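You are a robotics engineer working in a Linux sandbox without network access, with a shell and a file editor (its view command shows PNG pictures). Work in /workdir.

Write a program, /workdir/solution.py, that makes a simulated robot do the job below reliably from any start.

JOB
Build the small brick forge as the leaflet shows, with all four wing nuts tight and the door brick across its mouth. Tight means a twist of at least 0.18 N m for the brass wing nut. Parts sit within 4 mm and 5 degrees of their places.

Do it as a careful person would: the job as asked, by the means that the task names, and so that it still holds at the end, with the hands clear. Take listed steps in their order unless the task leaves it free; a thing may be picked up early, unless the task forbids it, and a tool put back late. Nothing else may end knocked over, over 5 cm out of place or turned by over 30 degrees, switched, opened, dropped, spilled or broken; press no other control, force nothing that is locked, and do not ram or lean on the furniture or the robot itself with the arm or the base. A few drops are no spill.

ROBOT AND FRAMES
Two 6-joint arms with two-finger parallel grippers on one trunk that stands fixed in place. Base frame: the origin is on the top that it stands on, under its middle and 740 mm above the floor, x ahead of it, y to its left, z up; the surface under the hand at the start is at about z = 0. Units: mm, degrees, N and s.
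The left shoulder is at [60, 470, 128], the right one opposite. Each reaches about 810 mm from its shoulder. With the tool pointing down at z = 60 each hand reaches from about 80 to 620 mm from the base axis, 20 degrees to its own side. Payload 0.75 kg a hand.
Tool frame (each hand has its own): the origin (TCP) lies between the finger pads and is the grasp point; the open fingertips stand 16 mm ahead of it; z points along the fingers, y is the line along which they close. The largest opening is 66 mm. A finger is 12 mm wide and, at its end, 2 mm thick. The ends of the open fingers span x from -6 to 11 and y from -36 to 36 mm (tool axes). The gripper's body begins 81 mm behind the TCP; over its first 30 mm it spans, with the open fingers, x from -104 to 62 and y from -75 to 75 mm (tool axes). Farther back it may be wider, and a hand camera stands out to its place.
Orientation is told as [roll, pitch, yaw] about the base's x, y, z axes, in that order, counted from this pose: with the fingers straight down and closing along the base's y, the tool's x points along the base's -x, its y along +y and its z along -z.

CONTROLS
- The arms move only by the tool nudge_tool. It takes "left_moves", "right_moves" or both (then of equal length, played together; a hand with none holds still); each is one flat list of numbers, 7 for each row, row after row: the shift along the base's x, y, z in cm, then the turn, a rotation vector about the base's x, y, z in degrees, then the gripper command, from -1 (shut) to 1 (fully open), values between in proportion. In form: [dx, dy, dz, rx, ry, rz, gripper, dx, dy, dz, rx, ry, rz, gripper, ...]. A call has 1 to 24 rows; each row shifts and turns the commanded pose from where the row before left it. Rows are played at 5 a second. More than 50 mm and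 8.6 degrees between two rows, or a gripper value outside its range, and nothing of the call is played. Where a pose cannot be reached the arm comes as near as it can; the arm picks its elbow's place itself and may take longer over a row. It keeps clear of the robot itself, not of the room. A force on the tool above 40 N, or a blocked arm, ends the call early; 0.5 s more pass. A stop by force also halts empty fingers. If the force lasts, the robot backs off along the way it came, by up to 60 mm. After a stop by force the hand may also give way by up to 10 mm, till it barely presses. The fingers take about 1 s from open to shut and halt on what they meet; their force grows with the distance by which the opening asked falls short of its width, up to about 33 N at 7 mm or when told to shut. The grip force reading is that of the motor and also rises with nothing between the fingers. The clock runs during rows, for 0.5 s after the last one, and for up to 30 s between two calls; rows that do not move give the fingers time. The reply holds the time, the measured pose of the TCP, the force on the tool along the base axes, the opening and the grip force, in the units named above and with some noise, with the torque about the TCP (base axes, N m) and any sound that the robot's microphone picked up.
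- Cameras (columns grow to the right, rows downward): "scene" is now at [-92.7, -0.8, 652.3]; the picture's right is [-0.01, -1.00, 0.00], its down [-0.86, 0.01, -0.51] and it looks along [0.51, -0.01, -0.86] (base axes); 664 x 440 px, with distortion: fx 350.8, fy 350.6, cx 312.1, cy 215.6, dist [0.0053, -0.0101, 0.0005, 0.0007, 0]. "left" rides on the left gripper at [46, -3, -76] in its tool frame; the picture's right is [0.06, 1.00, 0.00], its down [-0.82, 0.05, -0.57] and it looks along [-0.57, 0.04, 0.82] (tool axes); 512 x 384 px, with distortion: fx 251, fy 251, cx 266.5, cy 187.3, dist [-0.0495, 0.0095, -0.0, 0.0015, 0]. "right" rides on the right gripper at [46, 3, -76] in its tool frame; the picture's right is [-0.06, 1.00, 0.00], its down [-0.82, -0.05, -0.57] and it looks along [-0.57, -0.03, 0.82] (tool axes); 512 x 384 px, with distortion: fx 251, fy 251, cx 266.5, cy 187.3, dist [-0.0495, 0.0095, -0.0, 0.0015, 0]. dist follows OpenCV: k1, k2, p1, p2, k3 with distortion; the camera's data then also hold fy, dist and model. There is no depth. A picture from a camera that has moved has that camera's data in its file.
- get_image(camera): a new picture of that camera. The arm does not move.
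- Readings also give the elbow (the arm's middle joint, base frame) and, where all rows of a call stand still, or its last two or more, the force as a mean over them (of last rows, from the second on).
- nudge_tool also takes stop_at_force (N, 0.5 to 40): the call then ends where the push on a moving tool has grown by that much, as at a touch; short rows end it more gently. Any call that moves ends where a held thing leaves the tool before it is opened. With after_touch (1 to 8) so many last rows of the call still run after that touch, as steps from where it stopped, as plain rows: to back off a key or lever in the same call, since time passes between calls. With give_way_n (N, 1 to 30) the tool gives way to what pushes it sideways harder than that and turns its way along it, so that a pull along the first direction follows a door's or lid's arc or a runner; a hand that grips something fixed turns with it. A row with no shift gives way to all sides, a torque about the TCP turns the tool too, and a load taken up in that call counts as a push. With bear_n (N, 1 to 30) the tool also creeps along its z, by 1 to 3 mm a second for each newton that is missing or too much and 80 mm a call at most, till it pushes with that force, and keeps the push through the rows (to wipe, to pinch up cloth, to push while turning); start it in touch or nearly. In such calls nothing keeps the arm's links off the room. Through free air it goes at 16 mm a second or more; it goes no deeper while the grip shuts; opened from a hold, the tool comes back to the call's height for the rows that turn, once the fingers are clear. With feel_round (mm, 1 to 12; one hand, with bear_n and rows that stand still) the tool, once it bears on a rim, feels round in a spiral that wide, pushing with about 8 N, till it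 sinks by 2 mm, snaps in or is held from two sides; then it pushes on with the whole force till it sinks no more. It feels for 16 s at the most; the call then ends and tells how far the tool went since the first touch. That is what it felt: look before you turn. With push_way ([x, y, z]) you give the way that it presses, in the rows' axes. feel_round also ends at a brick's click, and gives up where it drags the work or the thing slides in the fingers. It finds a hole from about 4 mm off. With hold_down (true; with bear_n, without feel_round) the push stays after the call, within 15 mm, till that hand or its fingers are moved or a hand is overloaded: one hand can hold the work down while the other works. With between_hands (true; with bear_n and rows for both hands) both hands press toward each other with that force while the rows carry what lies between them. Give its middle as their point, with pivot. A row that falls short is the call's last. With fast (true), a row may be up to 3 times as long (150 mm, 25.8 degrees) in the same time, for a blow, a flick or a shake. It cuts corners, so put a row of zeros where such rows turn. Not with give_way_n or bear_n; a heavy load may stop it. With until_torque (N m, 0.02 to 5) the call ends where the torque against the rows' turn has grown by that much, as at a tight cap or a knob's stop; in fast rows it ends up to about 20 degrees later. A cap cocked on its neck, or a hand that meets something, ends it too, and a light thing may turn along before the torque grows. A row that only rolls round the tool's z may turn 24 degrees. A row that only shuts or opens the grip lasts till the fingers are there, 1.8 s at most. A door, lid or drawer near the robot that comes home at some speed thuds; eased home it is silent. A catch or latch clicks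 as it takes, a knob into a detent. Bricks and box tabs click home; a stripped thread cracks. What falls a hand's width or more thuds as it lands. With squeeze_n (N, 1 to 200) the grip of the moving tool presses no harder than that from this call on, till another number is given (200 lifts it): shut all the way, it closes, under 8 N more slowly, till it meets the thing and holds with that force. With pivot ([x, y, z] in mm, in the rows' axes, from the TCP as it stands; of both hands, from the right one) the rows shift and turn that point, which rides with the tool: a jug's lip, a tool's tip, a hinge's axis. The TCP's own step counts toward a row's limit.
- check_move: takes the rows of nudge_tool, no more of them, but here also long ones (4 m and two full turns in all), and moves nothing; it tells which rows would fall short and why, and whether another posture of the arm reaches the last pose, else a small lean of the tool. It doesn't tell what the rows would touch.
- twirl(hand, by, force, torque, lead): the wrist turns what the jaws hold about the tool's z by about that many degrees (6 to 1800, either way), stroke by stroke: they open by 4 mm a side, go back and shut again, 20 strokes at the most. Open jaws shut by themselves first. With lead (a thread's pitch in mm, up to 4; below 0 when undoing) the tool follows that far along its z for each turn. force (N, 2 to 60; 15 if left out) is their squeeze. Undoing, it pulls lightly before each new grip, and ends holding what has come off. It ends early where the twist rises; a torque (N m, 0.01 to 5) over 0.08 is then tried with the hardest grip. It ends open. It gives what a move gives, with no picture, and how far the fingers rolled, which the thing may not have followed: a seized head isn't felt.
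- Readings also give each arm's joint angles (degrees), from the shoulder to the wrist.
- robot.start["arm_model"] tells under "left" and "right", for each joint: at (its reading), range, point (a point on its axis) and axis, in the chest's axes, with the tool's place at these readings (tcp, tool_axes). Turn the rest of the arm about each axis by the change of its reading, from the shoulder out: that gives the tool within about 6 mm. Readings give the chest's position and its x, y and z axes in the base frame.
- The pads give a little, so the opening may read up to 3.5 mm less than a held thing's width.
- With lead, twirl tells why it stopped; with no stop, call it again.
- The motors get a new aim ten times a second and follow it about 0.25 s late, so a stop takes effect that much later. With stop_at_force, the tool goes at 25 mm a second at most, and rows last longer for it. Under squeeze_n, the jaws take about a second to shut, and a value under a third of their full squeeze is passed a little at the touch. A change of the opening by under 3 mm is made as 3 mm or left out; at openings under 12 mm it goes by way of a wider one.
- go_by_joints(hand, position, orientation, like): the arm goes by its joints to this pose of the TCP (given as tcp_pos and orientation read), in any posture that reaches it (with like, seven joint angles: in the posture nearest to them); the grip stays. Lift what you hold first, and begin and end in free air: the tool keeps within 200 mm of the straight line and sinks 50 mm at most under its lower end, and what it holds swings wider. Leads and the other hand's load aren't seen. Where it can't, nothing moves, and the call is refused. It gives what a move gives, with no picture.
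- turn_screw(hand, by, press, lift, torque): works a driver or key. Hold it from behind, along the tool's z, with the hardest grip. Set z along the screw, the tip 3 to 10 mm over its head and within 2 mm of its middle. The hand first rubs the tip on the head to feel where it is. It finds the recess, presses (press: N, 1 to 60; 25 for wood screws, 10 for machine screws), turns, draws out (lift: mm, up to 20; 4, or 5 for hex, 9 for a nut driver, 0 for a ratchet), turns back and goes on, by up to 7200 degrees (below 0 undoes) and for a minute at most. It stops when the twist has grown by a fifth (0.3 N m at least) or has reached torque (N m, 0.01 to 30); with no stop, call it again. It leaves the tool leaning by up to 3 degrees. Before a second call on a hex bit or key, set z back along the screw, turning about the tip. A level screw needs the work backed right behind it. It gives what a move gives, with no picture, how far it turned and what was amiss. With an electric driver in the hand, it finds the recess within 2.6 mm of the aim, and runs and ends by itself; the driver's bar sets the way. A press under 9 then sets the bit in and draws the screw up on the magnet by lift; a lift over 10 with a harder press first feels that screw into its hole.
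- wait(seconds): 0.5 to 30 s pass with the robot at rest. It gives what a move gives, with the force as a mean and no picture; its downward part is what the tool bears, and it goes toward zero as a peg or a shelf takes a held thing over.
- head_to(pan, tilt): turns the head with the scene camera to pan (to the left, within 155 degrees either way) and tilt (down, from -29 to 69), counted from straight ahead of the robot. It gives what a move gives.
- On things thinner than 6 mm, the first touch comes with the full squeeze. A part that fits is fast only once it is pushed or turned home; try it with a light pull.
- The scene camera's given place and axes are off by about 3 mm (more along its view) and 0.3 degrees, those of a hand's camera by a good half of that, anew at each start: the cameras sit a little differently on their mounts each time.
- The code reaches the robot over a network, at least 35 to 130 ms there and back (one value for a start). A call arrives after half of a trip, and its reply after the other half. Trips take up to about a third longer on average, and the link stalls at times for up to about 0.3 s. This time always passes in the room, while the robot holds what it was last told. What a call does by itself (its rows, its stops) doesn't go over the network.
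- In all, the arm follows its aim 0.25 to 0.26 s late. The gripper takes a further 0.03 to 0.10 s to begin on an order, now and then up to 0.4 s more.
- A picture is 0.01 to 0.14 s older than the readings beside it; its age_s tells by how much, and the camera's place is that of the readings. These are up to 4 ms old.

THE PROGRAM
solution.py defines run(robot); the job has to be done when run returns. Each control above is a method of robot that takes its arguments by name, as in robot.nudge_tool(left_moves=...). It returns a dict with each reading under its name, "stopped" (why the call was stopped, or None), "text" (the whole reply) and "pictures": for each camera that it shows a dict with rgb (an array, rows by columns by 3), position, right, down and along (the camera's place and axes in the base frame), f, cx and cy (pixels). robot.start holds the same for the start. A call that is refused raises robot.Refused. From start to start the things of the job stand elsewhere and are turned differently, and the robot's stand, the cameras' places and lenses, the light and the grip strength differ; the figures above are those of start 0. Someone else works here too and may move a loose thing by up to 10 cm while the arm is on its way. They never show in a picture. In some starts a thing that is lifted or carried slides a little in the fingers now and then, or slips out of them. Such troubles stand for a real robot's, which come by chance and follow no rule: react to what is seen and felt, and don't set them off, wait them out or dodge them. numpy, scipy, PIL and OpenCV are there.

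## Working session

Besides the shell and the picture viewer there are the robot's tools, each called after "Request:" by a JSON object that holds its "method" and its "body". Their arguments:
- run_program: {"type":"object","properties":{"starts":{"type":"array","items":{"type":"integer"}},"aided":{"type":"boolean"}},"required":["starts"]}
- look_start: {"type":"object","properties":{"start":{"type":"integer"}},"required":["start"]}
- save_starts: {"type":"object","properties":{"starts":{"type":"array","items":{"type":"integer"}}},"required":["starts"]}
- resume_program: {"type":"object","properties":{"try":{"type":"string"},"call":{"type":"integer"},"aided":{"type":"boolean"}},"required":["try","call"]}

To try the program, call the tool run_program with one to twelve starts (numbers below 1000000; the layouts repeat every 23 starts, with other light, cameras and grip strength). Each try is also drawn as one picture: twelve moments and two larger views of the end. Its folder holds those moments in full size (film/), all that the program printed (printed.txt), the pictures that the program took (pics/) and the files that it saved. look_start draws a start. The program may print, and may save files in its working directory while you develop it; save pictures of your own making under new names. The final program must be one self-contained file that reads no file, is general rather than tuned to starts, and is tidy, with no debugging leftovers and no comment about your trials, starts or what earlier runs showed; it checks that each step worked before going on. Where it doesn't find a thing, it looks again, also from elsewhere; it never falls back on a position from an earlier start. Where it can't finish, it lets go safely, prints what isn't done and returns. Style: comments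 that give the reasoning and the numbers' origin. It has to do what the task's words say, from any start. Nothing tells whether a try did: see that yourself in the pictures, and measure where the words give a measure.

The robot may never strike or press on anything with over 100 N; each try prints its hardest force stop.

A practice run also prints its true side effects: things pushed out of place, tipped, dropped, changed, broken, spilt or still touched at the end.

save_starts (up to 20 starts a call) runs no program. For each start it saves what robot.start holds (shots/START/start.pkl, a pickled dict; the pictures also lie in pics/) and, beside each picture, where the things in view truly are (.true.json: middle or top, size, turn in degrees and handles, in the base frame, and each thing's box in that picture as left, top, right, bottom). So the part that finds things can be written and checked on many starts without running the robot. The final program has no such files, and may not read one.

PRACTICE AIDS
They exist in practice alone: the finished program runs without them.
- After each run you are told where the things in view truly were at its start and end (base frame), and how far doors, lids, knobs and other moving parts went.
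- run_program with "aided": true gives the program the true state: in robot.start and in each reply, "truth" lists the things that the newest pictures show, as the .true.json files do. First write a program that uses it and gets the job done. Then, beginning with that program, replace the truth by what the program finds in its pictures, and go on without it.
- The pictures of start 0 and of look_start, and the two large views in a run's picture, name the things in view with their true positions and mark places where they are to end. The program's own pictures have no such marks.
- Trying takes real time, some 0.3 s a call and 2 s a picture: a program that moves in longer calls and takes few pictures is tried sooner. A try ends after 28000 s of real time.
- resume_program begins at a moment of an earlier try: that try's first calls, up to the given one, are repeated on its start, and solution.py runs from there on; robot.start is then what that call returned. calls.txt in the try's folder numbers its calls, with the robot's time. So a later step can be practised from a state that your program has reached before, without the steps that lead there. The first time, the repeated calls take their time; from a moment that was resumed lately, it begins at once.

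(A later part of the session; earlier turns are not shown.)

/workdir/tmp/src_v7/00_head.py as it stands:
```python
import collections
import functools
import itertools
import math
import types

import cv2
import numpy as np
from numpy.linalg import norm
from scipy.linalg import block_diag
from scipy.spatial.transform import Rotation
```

```bash
cd /workdir; ls; ls src dev; wc -l src/*; cat dev/mk.sh
```

```text
dev
pics
runs
shots
solution.py
src
start0
tmp
dev:
CAP
FAULTS
ba.py
ba2.py
ba3.py
ba4.py
ba5.py
base.py
cal.py
cal2.py
cal3.py
cal4.py
cal5.py
ck.py
col.py
doorpath.py
e1.py
e2.py
ed.py
end.py
fin.py
fin2.py
fin3.py
fk.py
harness.py
hold.py
kin.py
lf.py
lf2.py
lf3.py
loadpath.py
mk.sh
mv.py
n.py
ns.py
ov.py
rel.py
replay.py
slips.py
t_171.py
t_b2.py
t_b3.py
t_body.py
t_burn.py
t_burner.py
t_d2.py
t_dbg.py
t_detect.py
t_door.py
t_ff.py
t_holder.py
t_ik.py
t_ik2.py
t_inhand.py
t_lean.py
t_level.py
t_mock.py
t_n1.py
t_n2.py
t_n3.py
t_plan.py
t_probe.py
t_probe2.py
t_probe3.py
t_probe4.py
t_probe5.py
t_sag.py
t_sc.py
t_why.py
tb.py
tn.py
tools.py
tr.py
viz.py
x1.py
x2.py
x3.py
x4.py
x5.py
xlib.py

src:
00_head.py
10_geometry.py
20_parts.py
30_picture.py
40_arm.py
50_world.py
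60_plan.py
70_job.py
75_hands.py
80_steps.py
    13 src/00_head.py
   213 src/10_geometry.py
    85 src/20_parts.py
   130 src/30_picture.py
   325 src/40_arm.py
   481 src/50_world.py
   454 src/60_plan.py
   204 src/70_job.py
   316 src/75_hands.py
   228 src/80_steps.py
  2449 total
#!/bin/bash
# mk.sh [LAST] [experiment]  -> development build;  mk.sh final -> clean build
cd /workdir
python3 - "$@" <<'P'
import glob,sys
src='\n\n'.join(open(f).read().rstrip('\n')+'\n' for f in sorted(glob.glob('src/*.py')))
if sys.argv[1:2]!=['final']:
    src+=f"\nLAST={sys.argv[1] if len(sys.argv)>1 else 99}\nEXPERIMENT={('/workdir/dev/'+sys.argv[2] if len(sys.argv)>2 else None)!r}\n"+open('dev/harness.py').read()
open('solution.py','w').write(src);compile(src,'s','exec')
P
```

```bash
cd /workdir; cat src/80_steps.py
```

```text
# ---------------------------------------------------------------------------
# The job, step by step.
# ---------------------------------------------------------------------------


def sits_well(thing, place):
    """Whether a part on the forge is near enough to its place. The job allows 4 mm and a picture errs by about 1;
    a part that will not come closer gets more of the 4. One that is guided is either home or stuck well above."""
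    allowed = min(3.6, 2 + 0.4 * thing.failures) if thing.kind in UNGUIDED else 4.5
    angle = min(gap(thing.local @ same, place)[1] for same in thing.kind.same)
    return gap(thing.local, place)[0] < allowed and (angle < 4 or thing.kind is BURNER)


class Job(Hands):
    def __init__(self, robot):
        super().__init__(robot)
        self.parts = {}  # the part that was chosen for each step
        self.done = set()

    def build(self):
        self.persist(self.take_stock, "finding the parts")
        for number in range(len(STEPS)):
            self.step(number)

    def persist(self, action, what):
        """Repeats an action till it says that it is through, and recovers from what goes wrong on the way."""
        trouble, last, patience = None, "it is not in its place", 24
        while patience > 0:
            patience -= 1
            self.attempt = None
            try:
                if trouble:
                    trouble = None
                    self.recover()
                if action():
                    return
            except (Trouble, self.robot.Refused) as error:
                trouble = last = error
                # What the robot could not reach once, it will not reach the next time either.
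                self.plan.mishaps += [self.attempt] * (0 if not self.attempt else 4 if "reach" in str(error) else 1)
                patience -= 12 * isinstance(error, Missing)  # the whole table is searched twice at the most
        raise Trouble(f"gave up on {what}: {last}")

    def take_stock(self):
        self.survey()
        if not self.world.known(BASE):
            self.seek(BASE)
        self.calibrate()
        if self.missing():  # the strip behind the base is hidden from the head
            self.look_for(self.world.base.T[:3, 3] + 150 * X, self.missing())
        if not self.world.known(BURNER):  # it is tall and topples at a touch, so it is sought before a hand goes low
            with contextlib.suppress(Missing):
                self.seek(BURNER)
        return True

    def step(self, number):
        """Works at a step, by whatever the state of its part calls for, till it is done."""
        def work():
            part = self.parts.get(number)
            if not (part and part.built_in):
                self.advance(number, kind, place)
                return False
            if kind is NUT:
                self.screw_down(part)
            return True
        kind, place = STEPS[number]
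        self.persist(work, f"the {kind.name}")
        self.done.add(number)

    def advance(self, number, kind, place):
        """Finds the part for a step, or brings it one pick and place nearer."""
        world = self.world
        held = [arm.load for arm in world.arms if arm.load]
        if not held:
            self.glance()
            if self.rescue(number):
                return
        if not self.loose(kind):
            self.seek(kind)
        goal = forge_goal(kind, world.base.T @ place)
        if kind is BURNER:  # it goes where the hole has come to lie
            goal.T[:2, 3] = world.known(SOCKET)[0].T[:2, 3]
        astray = [thing for thing in self.loose(kind) if thing.parent is world.base]  # in the way of any other
        for thing in held or astray or sorted(self.loose(kind), key=lambda t: (self.plan.is_awkward(t), norm(t.T[:2, 3] - goal.T[:2, 3]))):
            if thing.sketchy:
                self.inspect(thing)
                return
            self.parts[number] = thing
            if thing.parent is world.base and sits_well(thing, inv(world.base.T) @ goal.T):
                thing.built_in = True
                return
            if thing.parent is None and self.free_up(thing):
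                return
            way = self.plan.touch_up(thing, goal) or self.plan.route(thing, goal)
            if way:
                self.carry(thing, way)
                return
        raise Trouble(f"no way to bring the {kind.name} to its place")

    def to_come(self, first, last=None):
        """The shapes and poses of the parts of these steps, as they will stand in the forge."""
        return [(kind.shape, self.world.base.T @ place) for kind, place in STEPS[first:last]]

    def rescue(self, number):
        """Takes away a part that the growing forge would wall in. Returns whether there was anything to do."""
        world, plan = self.world, self.plan
        due = {kind: step for step, (kind, _) in enumerate(STEPS)}
        for thing in world.known():
            # A hand spans 112 mm from its axis, so only what lies that near the base can be walled in.
            if (thing.parent or due.get(thing.kind, 0) <= number or number >= due[STRAP]
                    or clearance(thing.shape, thing.T, BASE.shape, world.base.T, 110) >= 110):
                continue
            if thing.sketchy:
                self.inspect(thing)
                return True
            gone = [t for t in world.known() if not t.built_in and due.get(t.kind, len(STEPS)) < due[thing.kind]]
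            later = plan.obstacles(thing, *gone) + self.to_come(number, min(due[thing.kind], due[STRAP] + 1))
            if plan.effort(thing.kind, thing.T, later) > 3.5 and (self.free_up(thing) or self.put_aside(thing)):
                return True
        return False

    def put_aside(self, thing, *others):
        """Takes a part away from the forge and from some others. Returns whether there was a way to."""
        if thing.sketchy:
            self.inspect(thing)
            return True
        way = self.plan.aside(thing, [(BERTH, flat(*t.T[:2, 3], 0, 0)) for t in (self.world.base, *others)])
        if way:
            self.carry(thing, way)
        return bool(way)

    def free_up(self, thing):
        """For a part that can hardly be taken, puts aside a neighbour that is in the way, or else pushes
        the part itself. Returns whether it did."""
        if not self.plan.is_awkward(thing):
            return False
        others = [t for t in self.world.known() if t is not thing and t.parent is None and t.kind not in (BASE, LEAFLET, HOLDER)]
        others = sorted(others, key=lambda t: norm(t.T[:2, 3] - thing.T[:2, 3]))[:4]
        for some in [*itertools.combinations(others, 1), *itertools.combinations(others, 2)]:
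            if not self.plan.is_awkward(thing, *some) and self.put_aside(some[0], thing):
                return True
        push = thing.kind is not BURNER and self.plan.shove(thing)  # the burner would topple
        if push:
            self.shove(thing, push)
        return bool(push)

    def carry(self, thing, way):
        """One pick and place."""
        _, pick, end, place = way
        base = self.world.base
        local = inv(base.T) @ end.T
        if thing is not pick.arm.load:
            self.grasp(thing, pick)
            if end.gate:
                self.lift_clear(pick.arm, 30)
                self.check_load(pick.arm)
        thing.failures += end.final or thing.failures % 3 == 2
        self.place(end._replace(T=base.T @ local) if end.final else end, place)
        if end.final and thing.kind is not NUT:
            self.check_place(pick.arm, thing, local)
            thing.built_in = True

    def check_place(self, arm, thing, local):
        """Looks whether a part that was let go sits in its place. It is first tried there, and only then sought around it."""
        world = self.world
        if thing.kind in UNGUIDED:
            near, wide = spread((1.5, 1.5, 0.4), (0.3, 0.3, 1.5)), spread(6, (4, 4, 6))
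        else:  # it can only have stuck on its way down
            near, wide = spread((0.75, 0.75, 0.2), (0.15, 0.15, 0.75)), spread((1, 1, 12), (2.5, 2.5, 1))
        for attempt in range(2):
            world.set(thing, world.base.T @ local, near, world.base)
            picture = self.look(arm) if attempt == 0 else self.view_by_either(thing.T[:3, 3], 90) or self.look(arm)
            support = picture.supports.get(thing, 0)
            if support < 0.55:
                world.set(thing, world.base.T @ local, wide, world.base)
                if world.fit(picture, [thing]).get(thing, 0) < max(0.55, support + 0.2):
                    continue
            if sits_well(thing, local):
                return
            if attempt:
                raise Trouble("the {} sits {:.1f} mm and {:.1f} degrees off".format(thing.kind.name, *gap(thing.local, local)))
        if support < 0.3:
            world.lose(thing)
            self.vanished = not self.search_forge(thing, world.base.T @ local)
            raise Trouble(f"the {thing.kind.name} does not show in its place")
        world.set(thing, world.base.T @ local, near, world.base)

    def recover(self):
        """Frees the hands after something went wrong, and finds out what they still hold."""
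        world = self.world
        for arm in world.arms:
            arm.call("wait", seconds=0.5)
            arm.bend_elbow()
            thing = arm.load
            if thing and arm.is_empty():
                world.set_down(thing, flat(*thing.T[:2, 3], 0, yaw_of(thing.T)) @ thing.kind.upright, 20, 20)
                thing.sketchy, arm.load = True, None
            if not arm.load and arm.width < 24:
                arm.set_opening(30)
            self.lift_clear(arm, 0)
            if self.vanished:  # it may now stand anywhere near, up to the burner's height
                self.rise(arm, max(0.0, 165 - move(arm.T, TIPS)[2]))
        if world.base.doubts:
            self.survey()

    def finish(self):
        """Puts down what a hand still holds, takes the hands away and tells how things stand."""
        for arm in self.world.arms:
            try:
                if arm.load:
                    way = self.plan.relay(arm.load, [self.plan.as_held(arm)], [], self.plan.obstacles(arm.load))
                    if way:
                        self.place(*way[2:])
                self.lift_clear(arm, 0)
                self.park(arm)
            except (Trouble, self.robot.Refused) as trouble:
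                print(f"The {arm.side} hand could not be cleared: {trouble}.")
        left = [STEPS[number][0].name for number in range(len(STEPS)) if number not in self.done]
        print("Not done: " + ", ".join(left) + "." if left else "The forge is built and its wing nuts are tight.")


def run(robot):
    job = Job(robot)
    try:
        job.build()
    except (Trouble, robot.Refused) as trouble:
        print(f"Stopped: {trouble}.")
    job.finish()
```

```bash
cd /workdir; cat src/00_head.py src/10_geometry.py src/20_parts.py src/30_picture.py
```

```text
import collections
import contextlib
import functools
import itertools
import math
import types

import cv2
import numpy as np
from numpy.linalg import norm
from scipy.linalg import block_diag
from scipy.spatial.transform import Rotation

# ---------------------------------------------------------------------------
# Geometry. A pose is a 4x4 matrix; a twist is [shift (mm), rotation vector (rad)].
# ---------------------------------------------------------------------------

X, Y, Z = np.eye(3)
DEG = math.pi / 180


def rot(vec):
    return cv2.Rodrigues(np.asarray(vec, float))[0]


def rotvec(R):
    return Rotation.from_matrix(R).as_rotvec()


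def pose(p=(0, 0, 0), R=None):
    T = np.eye(4)
    T[:3, 3] = p
    if R is not None:
        T[:3, :3] = R
    return T


def turn(axis, degrees):
    return pose(R=rot(np.asarray(axis, float) * degrees * DEG))


def flat(x, y, z, yaw):
    """The pose of a level thing at (x, y, z), turned by yaw degrees."""
    return pose((x, y, z)) @ turn(Z, yaw)


def raised(T, height):
    return pose(Z * height) @ T


def about(T, degrees):
    """A turn about the upright line through a pose."""
    return pose(T[:3, 3]) @ turn(Z, degrees) @ pose(-T[:3, 3])


def inv(T):
    return pose(-T[:3, :3].T @ T[:3, 3], T[:3, :3].T)


def move(T, P):
    return np.asarray(P, float) @ T[:3, :3].T + T[:3, 3]


def move_many(poses, P):
    return P @ np.swapaxes(poses[..., :3, :3], -1, -2) + poses[..., None, :3, 3]


def twisted(T, twist):
    """T shifted, and turned about its own origin, in the axes of its parent frame."""
    return pose(T[:3, 3] + twist[:3], rot(twist[3:]) @ T[:3, :3])


def twist_between(A, B):
    return np.r_[B[:3, 3] - A[:3, 3], rotvec(B[:3, :3] @ A[:3, :3].T)]


def gap(A, B):
    """The distance (mm) and the angle (degrees) between two poses."""
    t = twist_between(A, B)
    return norm(t[:3]), norm(t[3:]) / DEG


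def heading_of(v):
    return math.atan2(v[1], v[0]) / DEG


def yaw_of(T):
    return heading_of(T[:3, 0])


def tilt_of(T):
    return math.acos(min(1.0, max(-1.0, T[2, 2]))) / DEG


def unit(v):
    return v / np.maximum(norm(v, axis=-1, keepdims=True), 1e-12)


def skew(v):
    return np.array([[0, -v[2], v[1]], [v[2], 0, -v[0]], [-v[1], v[0], 0]])


def lever(centre, R=np.eye(3)):
    """Turns a twist about a centre, in the axes R, into one about the origin."""
    return np.block([[R, skew(centre) @ R], [0 * R, R]])


def twisted_many(T, twists):
    poses = np.tile(T, (len(twists), 1, 1))
    poses[:, :3, :3] = Rotation.from_rotvec(twists[:, 3:]).as_matrix() @ T[:3, :3]
    poses[:, :3, 3] += twists[:, :3]
    return poses


def spread(mm, degrees):
    """The covariance of a twist; each of the two is one standard deviation or three."""
    return np.diag(np.r_[np.broadcast_to(mm, 3), np.broadcast_to(degrees, 3) * DEG] ** 2)


class Solid:
    """A convex body between two polygons with the same number of corners."""

    def __init__(self, lower, upper, step=5.0):
        lower, upper = np.asarray(lower, float), np.asarray(upper, float)
        n = len(lower)
        self.corners = np.vstack([lower, upper])
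        self.middle = self.corners.mean(0)
        after = np.roll(np.arange(n), -1)
        sides = np.cross(lower[after] - lower, upper - lower)
        caps = [np.cross(c[1] - c[0], c[2] - c[1]) for c in (lower, upper)]
        normals = unit(np.vstack([sides, caps]))
        on_face = np.vstack([lower, lower[:1], upper[:1]])
        self.normals = normals * np.sign(((on_face - self.middle) * normals).sum(1))[:, None]
        self.offsets = (self.normals * on_face).sum(1)
        # Points along the edges, each with its direction and the normals of the two faces.
        self.edges = []
        for i in range(n):
            for a, b, other in ((lower[i], lower[after[i]], n), (upper[i], upper[after[i]], n + 1),
                                (lower[i], upper[i], (i - 1) % n)):
                count = max(1, round(norm(b - a) / step))
                for s in (np.arange(count) + 0.5) / count:
                    self.edges.append([a + s * (b - a), unit(b - a), self.normals[i], self.normals[other]])

    def hides(self, eye, P, slack):
        """Which of the points lie more than slack behind where their line of sight enters the body."""
        ray = P - eye
        length = norm(ray, axis=1)
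        along = ray @ self.normals.T / length[:, None]
        room = self.offsets - 0.05 - self.normals @ eye
        reach = room / np.where(np.abs(along) < 1e-9, 1e-9, along)
        enter = np.where(along < 0, reach, 0).max(1)
        leave = np.where(along >= 0, reach, np.inf).min(1)
        return (enter < leave) & (enter < length - slack)


def box(xs, ys, zs, step=5.0):
    ring = [(xs[0], ys[0]), (xs[1], ys[0]), (xs[1], ys[1]), (xs[0], ys[1])]
    return Solid([(*c, zs[0]) for c in ring], [(*c, zs[1]) for c in ring], step)


def block(length, width, height):
    return box((-length / 2, length / 2), (-width / 2, width / 2), (-height / 2, height / 2))


def shifted(solid, T, step=5.0):
    return Solid(*np.split(move(T, solid.corners), 2), step)


def cone(x, y, zs, radii, step=5.0, sides=16):
    angles = np.arange(sides) * 2 * math.pi / sides
    # The polygon is widened to the mean width of the circle that it stands for.
    wide = math.pi / sides / math.sin(math.pi / sides)
    rings = [np.c_[x + wide * r * np.cos(angles), y + wide * r * np.sin(angles), np.full(sides, z)]
             for z, r in zip(zs, radii)]
    return Solid(*rings, step)


class Shape:
    """What a camera sees of a thing: convex solids, and the rims of holes (x, y, z, radius, side).
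    At the heights in seams two solids join smoothly, without an edge."""

    def __init__(self, solids, holes=(), seams=()):
        self.solids = solids
        rows = [edge for solid in solids for edge in solid.edges]
        on_solids = len(rows)
        for x, y, z, radius, side in holes:
            for a in np.arange(16) * math.pi / 8:
                out = np.array([math.cos(a), math.sin(a), 0])
                rows.append([np.array([x, y, z]) + radius * out, np.cross(Z, out), side * Z, side * Z])
        self.rim = np.arange(len(rows)) >= on_solids
        self.points, self.tangents, self.face_a, self.face_b = np.array(rows).transpose(1, 0, 2)
        self.face_a[np.isin(self.points[:, 2], seams)] = self.face_b[np.isin(self.points[:, 2], seams)] = 0
        # Faces less than 30 degrees apart stand for a round surface: it shows only as an outline.
        self.round = ((self.face_a * self.face_b).sum(1) > math.cos(30 * DEG)) & ~self.rim
        self.corners = np.vstack([s.corners for s in solids])
        self.low, self.high = self.corners.min(0), self.corners.max(0)
        self.middle = (self.low + self.high) / 2
        self.radius = norm(self.corners - self.middle, axis=1).max()
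        self.skin = np.vstack([self.corners, self.points[~self.rim]])
        self.normals = np.vstack([s.normals for s in solids])
        self.offsets = np.concatenate([s.offsets for s in solids])
        self.firsts = np.cumsum([0] + [len(s.offsets) for s in solids[:-1]])

    def facing(self, eye, rows=slice(None)):
        """Which edge points show from an eye (or from each of several eyes)."""
        sight = unit(eye[..., None, :] - self.points[rows])
        a, b = (sight * self.face_a[rows]).sum(-1), (sight * self.face_b[rows]).sum(-1)
        return np.where(self.round[rows], (a > 0) != (b > 0), np.maximum(a, b) > 0.03)

    def distance(self, P):
        """A lower bound on the distance of points from the shape; below 0 inside it."""
        return np.maximum.reduceat(P @ self.normals.T - self.offsets, self.firsts, axis=1).min(1)


def clearance(a, A, b, B, enough):
    """The room between two shapes at the poses A and B; only values under enough are exact."""
    room = norm(move(A, a.middle) - move(B, b.middle)) - a.radius - b.radius
    if room >= enough:
        return room
    room = enough
    for one, other, T in ((a, b, inv(B) @ A), (b, a, inv(A) @ B)):
        P = move(T, one.skin)
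        P = P[((P > other.low - enough) & (P < other.high + enough)).all(1)]
        if len(P):
            room = min(room, other.distance(P).min())
    return room
# ---------------------------------------------------------------------------
# The parts and their places. Sizes (mm) are measured on the parts, places on the leaflet.
# The forge's frame lies on the table midway between the four rods; x runs from mouth to back.
# ---------------------------------------------------------------------------

FLOOR, ROD_TOP, STRAP_TOP = 38.0, 148.0, 139.0
RODS = [(x, y) for x in (51.0, -51.0) for y in (59.0, -59.0)]


class Kind:
    """A sort of thing: its shape, the colour of its first solid, and the ways it can lie on the table."""

    def __init__(self, name, count, colour, shape, rests, same=()):
        self.name, self.count, self.colour, self.shape = name, count, colour, shape
        self.rests = rests
        self.upright = rests[0]  # how it is put down for another grip
        self.righted = None  # let go from here, it drops from its side onto its foot
        self.same = [np.eye(4), *same]  # turns that leave it looking and working the same
        first = shape.solids[0]
        picks = first.corners[:: max(1, len(first.corners) // 8)]
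        self.core = np.vstack([first.middle + s * (picks - first.middle) for s in (0.35, 0.75)])
        self.marks = []  # further colours that it is known by, each with the points that have it
        self.beyond = np.zeros((0, 3))  # points just past its ends, where its colour must have stopped


def brick(name, count, size, holes=(), bore=0.0, colour="grey"):
    rims = [(x, 0, side * size[2] / 2, bore / 2, side) for x in holes for side in (1, -1)]
    rests = [pose((0, 0, size[2] / 2)), pose((0, 0, size[1] / 2)) @ turn(X, 90)]
    kind = Kind(name, count, colour, Shape([block(*size)], rims), rests, [turn(axis, 180) for axis in (Z, X, Y)])
    tilt = math.atan2(size[1], size[2]) - 12 * DEG  # 12 degrees past its balance
    kind.righted = pose(Z * (1 + (size[1] * math.sin(tilt) + size[2] * math.cos(tilt)) / 2), rot(X * tilt))
    kind.beyond = np.array([(side * (size[0] / 2 + 0.55 * size[2] + 5), y, 0) for side in (1, -1) for y in (-6, 6)])
    return kind


def wing(side):
    outline = [(5.6, 2.5), (11.6, 4.1), (15.9, 9.9), (16.5, 14.6), (14, 17.6), (10, 16.3), (5.4, 7.2)]
    return Solid(*[[(side * x, y, z) for x, z in outline] for y in (-1.6, 1.6)], step=2.0)


BASE = Kind("base", 1, "red", Shape(
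    [box((-115, 84), (-85, 85), (18.5, FLOOR)), box((-135.5, 91.5), (-95, 95), (14, 18.5)),
     box((-119, -115), (-85, 85), (18.5, 46))] + [cone(x, y, (FLOOR, ROD_TOP), (3, 3), 6) for x, y in RODS]),
    [np.eye(4)])
WALL = brick("wall brick", 4, (152, 36, 32), (51, -51), 8)
SHORT = brick("short brick", 2, (78, 36, 32))
ROOF = brick("roof brick", 2, (154, 50, 32), (59, -59), 8)
SOCKET = brick("burner brick", 1, (154, 48, 56), (0,), 23.4)
STRAP = brick("strap", 2, (150, 25, 5), (59, -59), 7.5, "dark")
STRAP.rests = [pose((0, 0, 14.5)), pose((0, 0, 2.5))]  # on the rack's bars, or on the table
STRAP.upright, STRAP.righted = STRAP.rests[1], None
DOOR = Kind("door brick", 1, "red", Shape(
    [box((-55, 55), (-16, 16), (0, 50)), cone(0, 0, (50, 61), (4, 4)), cone(0, 0, (61, 73), (9.4, 9.4))]),
    [np.eye(4), pose((0, 30, 16)) @ turn(X, 90)], [turn(Z, 180)])
COLLAR = 50.0  # the underside of the burner's collar, from its foot
BURNER = Kind("burner", 1, "grey", Shape(
    [cone(0, 0, zs, radii, sides=24) for zs, radii in (
        ((0, COLLAR), (10.5, 10.5)), ((COLLAR, 57.5), (17.5, 17.5)), ((57.5, 99.5), (10.5, 10.5)), ((99.5, 115.5), (10.5, 19)),
        ((115.5, 127), (19, 19)), ((127, 135), (6, 6)), ((135, 147), (3.7, 3.7)))], seams=(0.0, 99.5, 115.5)),
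    [np.eye(4), pose((0, 73, 16.5)) @ turn(X, 88.7)])
BURNER.core = np.array([(0, 0, z) for z in (54, 65, 80, 95, 105)] + [(x, y, 118) for x in (-9, 9) for y in (-9, 9)])
# Standing, its steel mirrors the table; then the brass nipple gives it away.
BURNER.marks = [("brass", np.array([(0, 0, z) for z in (131, 135, 139, 143)]))]
# A wing nut lies on its wings and the rim of its boss, or stands on its boss.
NUT_LYING, NUT_STANDING = pose((0, 7, 8.3)) @ turn(X, 112), np.eye(4)
NUT = Kind("wing nut", 4, "brass", Shape([cone(0, 0, (0, 8.5), (7, 5.9), 9), wing(1), wing(-1)],
                                         [(0, 0, 0, 3.6, -1), (0, 0, 8.5, 3.15, 1)]),
           [NUT_LYING, NUT_STANDING], [turn(Z, 180)])
NUT.upright, NUT.righted = NUT_STANDING, pose((0, 0, 3.2)) @ turn(X, 20)
NUT.core = np.array([(side * x, 0, z) for side in (1, -1) for x, z in ((4, 2), (4, 6), (8, 7), (11, 9), (12, 14), (14, 12))])
# Things that only have to be avoided: the leaflet, which leans back, and the burner's wooden holder.
LEAFLET = Kind("leaflet", 1, "grey", Shape([shifted(box((0, 3), (-210, 210), (0, 300)), pose((0, 0, 6)) @ turn(Y, 30), 15)]), [np.eye(4)])
HOLDER = Kind("holder", 1, "wood", Shape([box((-35, 35), (-35, 35), (0, 45))], [(0, 0, 45, 12, 1)]), [np.eye(4)])
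KINDS = [BASE, LEAFLET, HOLDER, WALL, SHORT, ROOF, STRAP, NUT, SOCKET, BURNER, DOOR]
UNGUIDED = (SHORT, SOCKET, DOOR)  # no rod or hole leads these to their places

# The leaflet's steps 2 to 11, each part with its pose in the forge's frame.
STEPS = (
    [(WALL, flat(0, y, 54, 0)) for y in (59, -59)] + [(SHORT, flat(58, 0, 54, 90))]
    + [(WALL, flat(0, y, 86, 0)) for y in (59, -59)] + [(SHORT, flat(58, 0, 86, 90))]
    + [(ROOF, flat(x, 0, 118, 90)) for x in (51, -51)]
    + [(STRAP, flat(x, 0, 136.5, 90)) for x in (51, -51)]
    + [(NUT, flat(x, y, STRAP_TOP, 0)) for x, y in RODS]
    + [(SOCKET, flat(0, 0, 130, 90)), (BURNER, flat(0, 0, 158 - COLLAR, 0)), (DOOR, flat(-95, 0, FLOOR, 90))]
)
# ---------------------------------------------------------------------------
# Pictures: the lens model, and finding the edges of known shapes.
# ---------------------------------------------------------------------------


class Picture:
    def __init__(self, data):
        self.rgb = np.asarray(data["rgb"])
        self.height, self.width = self.rgb.shape[:2]
        self.f = np.array([data["f"], data.get("fy", data["f"])], float)
        self.centre = np.array([data["cx"], data["cy"]], float)
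        self.dist = np.asarray(data.get("dist", np.zeros(5)), float)
        u, _, v = np.linalg.svd(np.array([data["right"], data["down"], data["along"]], float).T)
        self.told = pose(data["position"], u @ v)
        # Edges are sought in the root of the brightness and in two colour differences, which are
        # weighted up: a shaded brick is as dark as the table, but greyer.
        root = np.sqrt(self.rgb.astype(np.float32) + 6)
        mix = np.array([[1 / 3, 1 / 3, 1 / 3], [0.8, 0, -0.8], [-0.6, 1.2, -0.6]], np.float32)
        self.tones = cv2.GaussianBlur(root @ mix.T, (0, 0), 0.6)
        self.maps = {}
        self.colours = {}
        self.robot = np.zeros((self.height, self.width), np.uint8)  # 1 where the robot is in the way

    def project(self, Q):
        """The pixels of points given in the camera's frame."""
        k1, k2, p1, p2, k3 = self.dist
        depth = np.maximum(Q[..., 2], 1.0)
        x, y = np.clip(Q[..., 0] / depth, -2, 2), np.clip(Q[..., 1] / depth, -2, 2)
        r2 = x * x + y * y
        gain = 1 + r2 * (k1 + r2 * (k2 + r2 * k3))
        u = x * gain + 2 * p1 * x * y + p2 * (r2 + 2 * x * x)
        v = y * gain + p1 * (r2 + 2 * y * y) + 2 * p2 * x * y
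        return np.stack([u, v], -1) * self.f + self.centre

    def slopes(self, Q):
        """How the pixels of these points change with them: N x 2 x 3."""
        here = self.project(Q)
        return np.stack([(self.project(Q + 0.05 * e) - here) / 0.05 for e in np.eye(3)], -1)

    def rays(self, pixels):
        K = np.array([[self.f[0], 0, self.centre[0]], [0, self.f[1], self.centre[1]], [0, 0, 1]])
        flat_points = cv2.undistortPoints(np.asarray(pixels, float).reshape(-1, 1, 2), K, self.dist)[:, 0]
        return np.c_[flat_points, np.ones(len(flat_points))]

    def inside(self, pixels, border=3):
        return ((pixels >= border) & (pixels <= np.array([self.width, self.height]) - 1 - border)).all(-1)

    def sample(self, image, pixels):
        pixels = pixels.astype(np.float32)
        return cv2.remap(image, pixels[..., 0], pixels[..., 1], cv2.INTER_LINEAR, borderMode=cv2.BORDER_REPLICATE)

    def pick(self, image, pixels, *layer):
        """The values of the nearest pixels; 0 outside the picture."""
        u = np.clip(pixels[..., 0] + 0.5, 0, self.width - 1).astype(int)
        v = np.clip(pixels[..., 1] + 0.5, 0, self.height - 1).astype(int)
        return image[(*layer, v, u)] * self.inside(pixels, 0)

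    def clear(self, pixels):
        return self.inside(pixels) & (self.pick(self.robot, pixels) == 0)

    def paint(self, mask, Q, rim=0, value=1):
        """Marks the outline of a convex body, given by its corners in the camera's frame."""
        if Q[:, 2].max() > 20:
            hull = cv2.convexHull(np.round(self.project(Q)).astype(np.int32))
            cv2.fillConvexPoly(mask, hull, value)
            cv2.polylines(mask, [hull], True, value, 2 * rim + 1)

    def sort_colours(self, table_pixels):
        """Evidence (0 to 1) for each colour, judged against the table, which takes out the camera's cast."""
        logs = np.log(cv2.GaussianBlur(self.rgb.astype(np.float32), (0, 0), 0.8) + 8)
        red, green, blue = logs.transpose(2, 0, 1)
        tints = np.dstack([red - blue, green - (red + blue) / 2, green])
        table = np.stack([self.pick(tints[..., i], table_pixels) for i in range(3)], 1)
        if len(table) > 20:
            tints -= np.median(table[table[:, 0] >= np.percentile(table[:, 0], 75) - 0.15], 0)
        else:
            tints -= [0.46, 0.07, 4.65]  # the table under ordinary light
        warm, yellow, light = tints.transpose(2, 0, 1)
        # Against the table, bricks and steel are 0.2 to 0.4 less warm, the red bricks 0.2 warmer
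        # and 0.03 less yellow, brass 0.1 to 0.3 yellower; the table itself scatters by 0.04 and 0.01.
        grey = np.clip((-warm - 0.08) / 0.1, 0, 1)
        brass = np.clip((yellow - 0.045) / 0.05, 0, 1)
        reddish = np.clip((warm - 3 * yellow - 0.1) / 0.12, 0, 1) * (1 - brass) * (warm > 0)
        glint = np.clip((light - 0.4) / 0.2, 0, 1) * (cv2.dilate(brass, np.ones((7, 7))) > 0.9)
        self.colours = {"grey": grey, "red": reddish, "brass": np.maximum(brass, glint),
                        "dark": grey * np.clip((0.5 - light) / 0.4, 0, 1),
                        "wood": np.clip((yellow - 0.005) / 0.02, 0, 1) * (1 - brass) * np.clip((light + 0.3) / 0.3, 0, 1)}

    def find_edges(self, pixels, normals, reach):
        """For each point the offset along its normal to the likeliest edge, and that edge's strength."""
        steps = np.arange(-math.ceil(reach) - 1.5, math.ceil(reach) + 2, 0.5)
        line = pixels[:, None] + steps[None, :, None] * normals[:, None]
        sideways = normals[:, None, ::-1] * [1, -1]
        profile = sum(self.sample(self.tones, line + s * sideways) for s in (-1, 0, 1)) / 3
        slope = norm(profile[:, 2:] - profile[:, :-2], axis=2)
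        left, middle, right = slope[:, :-2], slope[:, 1:-1], slope[:, 2:]
        steps = steps[2:-2]
        peak = (middle >= left) & (middle > right)
        merit = peak * np.minimum(middle, 1.0) * np.exp(-0.5 * (steps / (0.7 * reach)) ** 2)
        rows, best = np.arange(len(pixels)), merit.argmax(1)
        a, b, c = left[rows, best], middle[rows, best], right[rows, best]
        fine = np.clip(0.25 * (c - a) / np.maximum(2 * b - a - c, 1e-6), -0.25, 0.25)
        return steps[best] + fine, b * peak[rows, best]

    def edge_maps(self, blur):
        """Eight maps, one for each direction, of how near a pixel is to an edge across that direction."""
        if "sharp" not in self.maps:
            gx, gy = (cv2.Sobel(self.tones, cv2.CV_32F, *d) / 8 for d in ((1, 0), (0, 1)))
            xx, yy, xy = (gx * gx).sum(2), (gy * gy).sum(2), (gx * gy).sum(2)
            strength = np.clip((np.sqrt(xx + yy) - 0.12) / 0.45, 0, 1)
            double = np.arctan2(2 * xy, xx - yy)
            self.maps["sharp"] = [strength * np.maximum(np.cos(double - k * math.pi / 4), 0) ** 2 for k in range(8)]
        if blur not in self.maps:
            size = 2 * round(0.7 * blur) + 1
            disc = cv2.getStructuringElement(cv2.MORPH_ELLIPSE, (size, size))
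            self.maps[blur] = np.array([cv2.GaussianBlur(cv2.dilate(m.astype(np.float32), disc), (0, 0), 0.6 * blur)
                                        for m in self.maps["sharp"]])
        return self.maps[blur]

    def edge_support(self, pixels, normals, blur):
        """Edge evidence (0 to 1) at pixels (... x N x 2) for edges with these normals."""
        way = np.round(np.arctan2(normals[..., 1], normals[..., 0]) / (math.pi / 8)).astype(int) % 8
        return self.pick(self.edge_maps(blur), pixels, way)

    def outline(self, shape, poses, rows):
        """Pixels and normals of a shape's edge points, for one pose in the camera's frame or many."""
        R = np.swapaxes(poses[..., :3, :3], -1, -2)
        Q, D = shape.points[rows] @ R + poses[..., None, :3, 3], shape.tangents[rows] @ R
        along = unit(D[..., :2] * Q[..., 2:] - Q[..., :2] * D[..., 2:])
        return self.project(Q), along[..., ::-1] * [1, -1], Q
```

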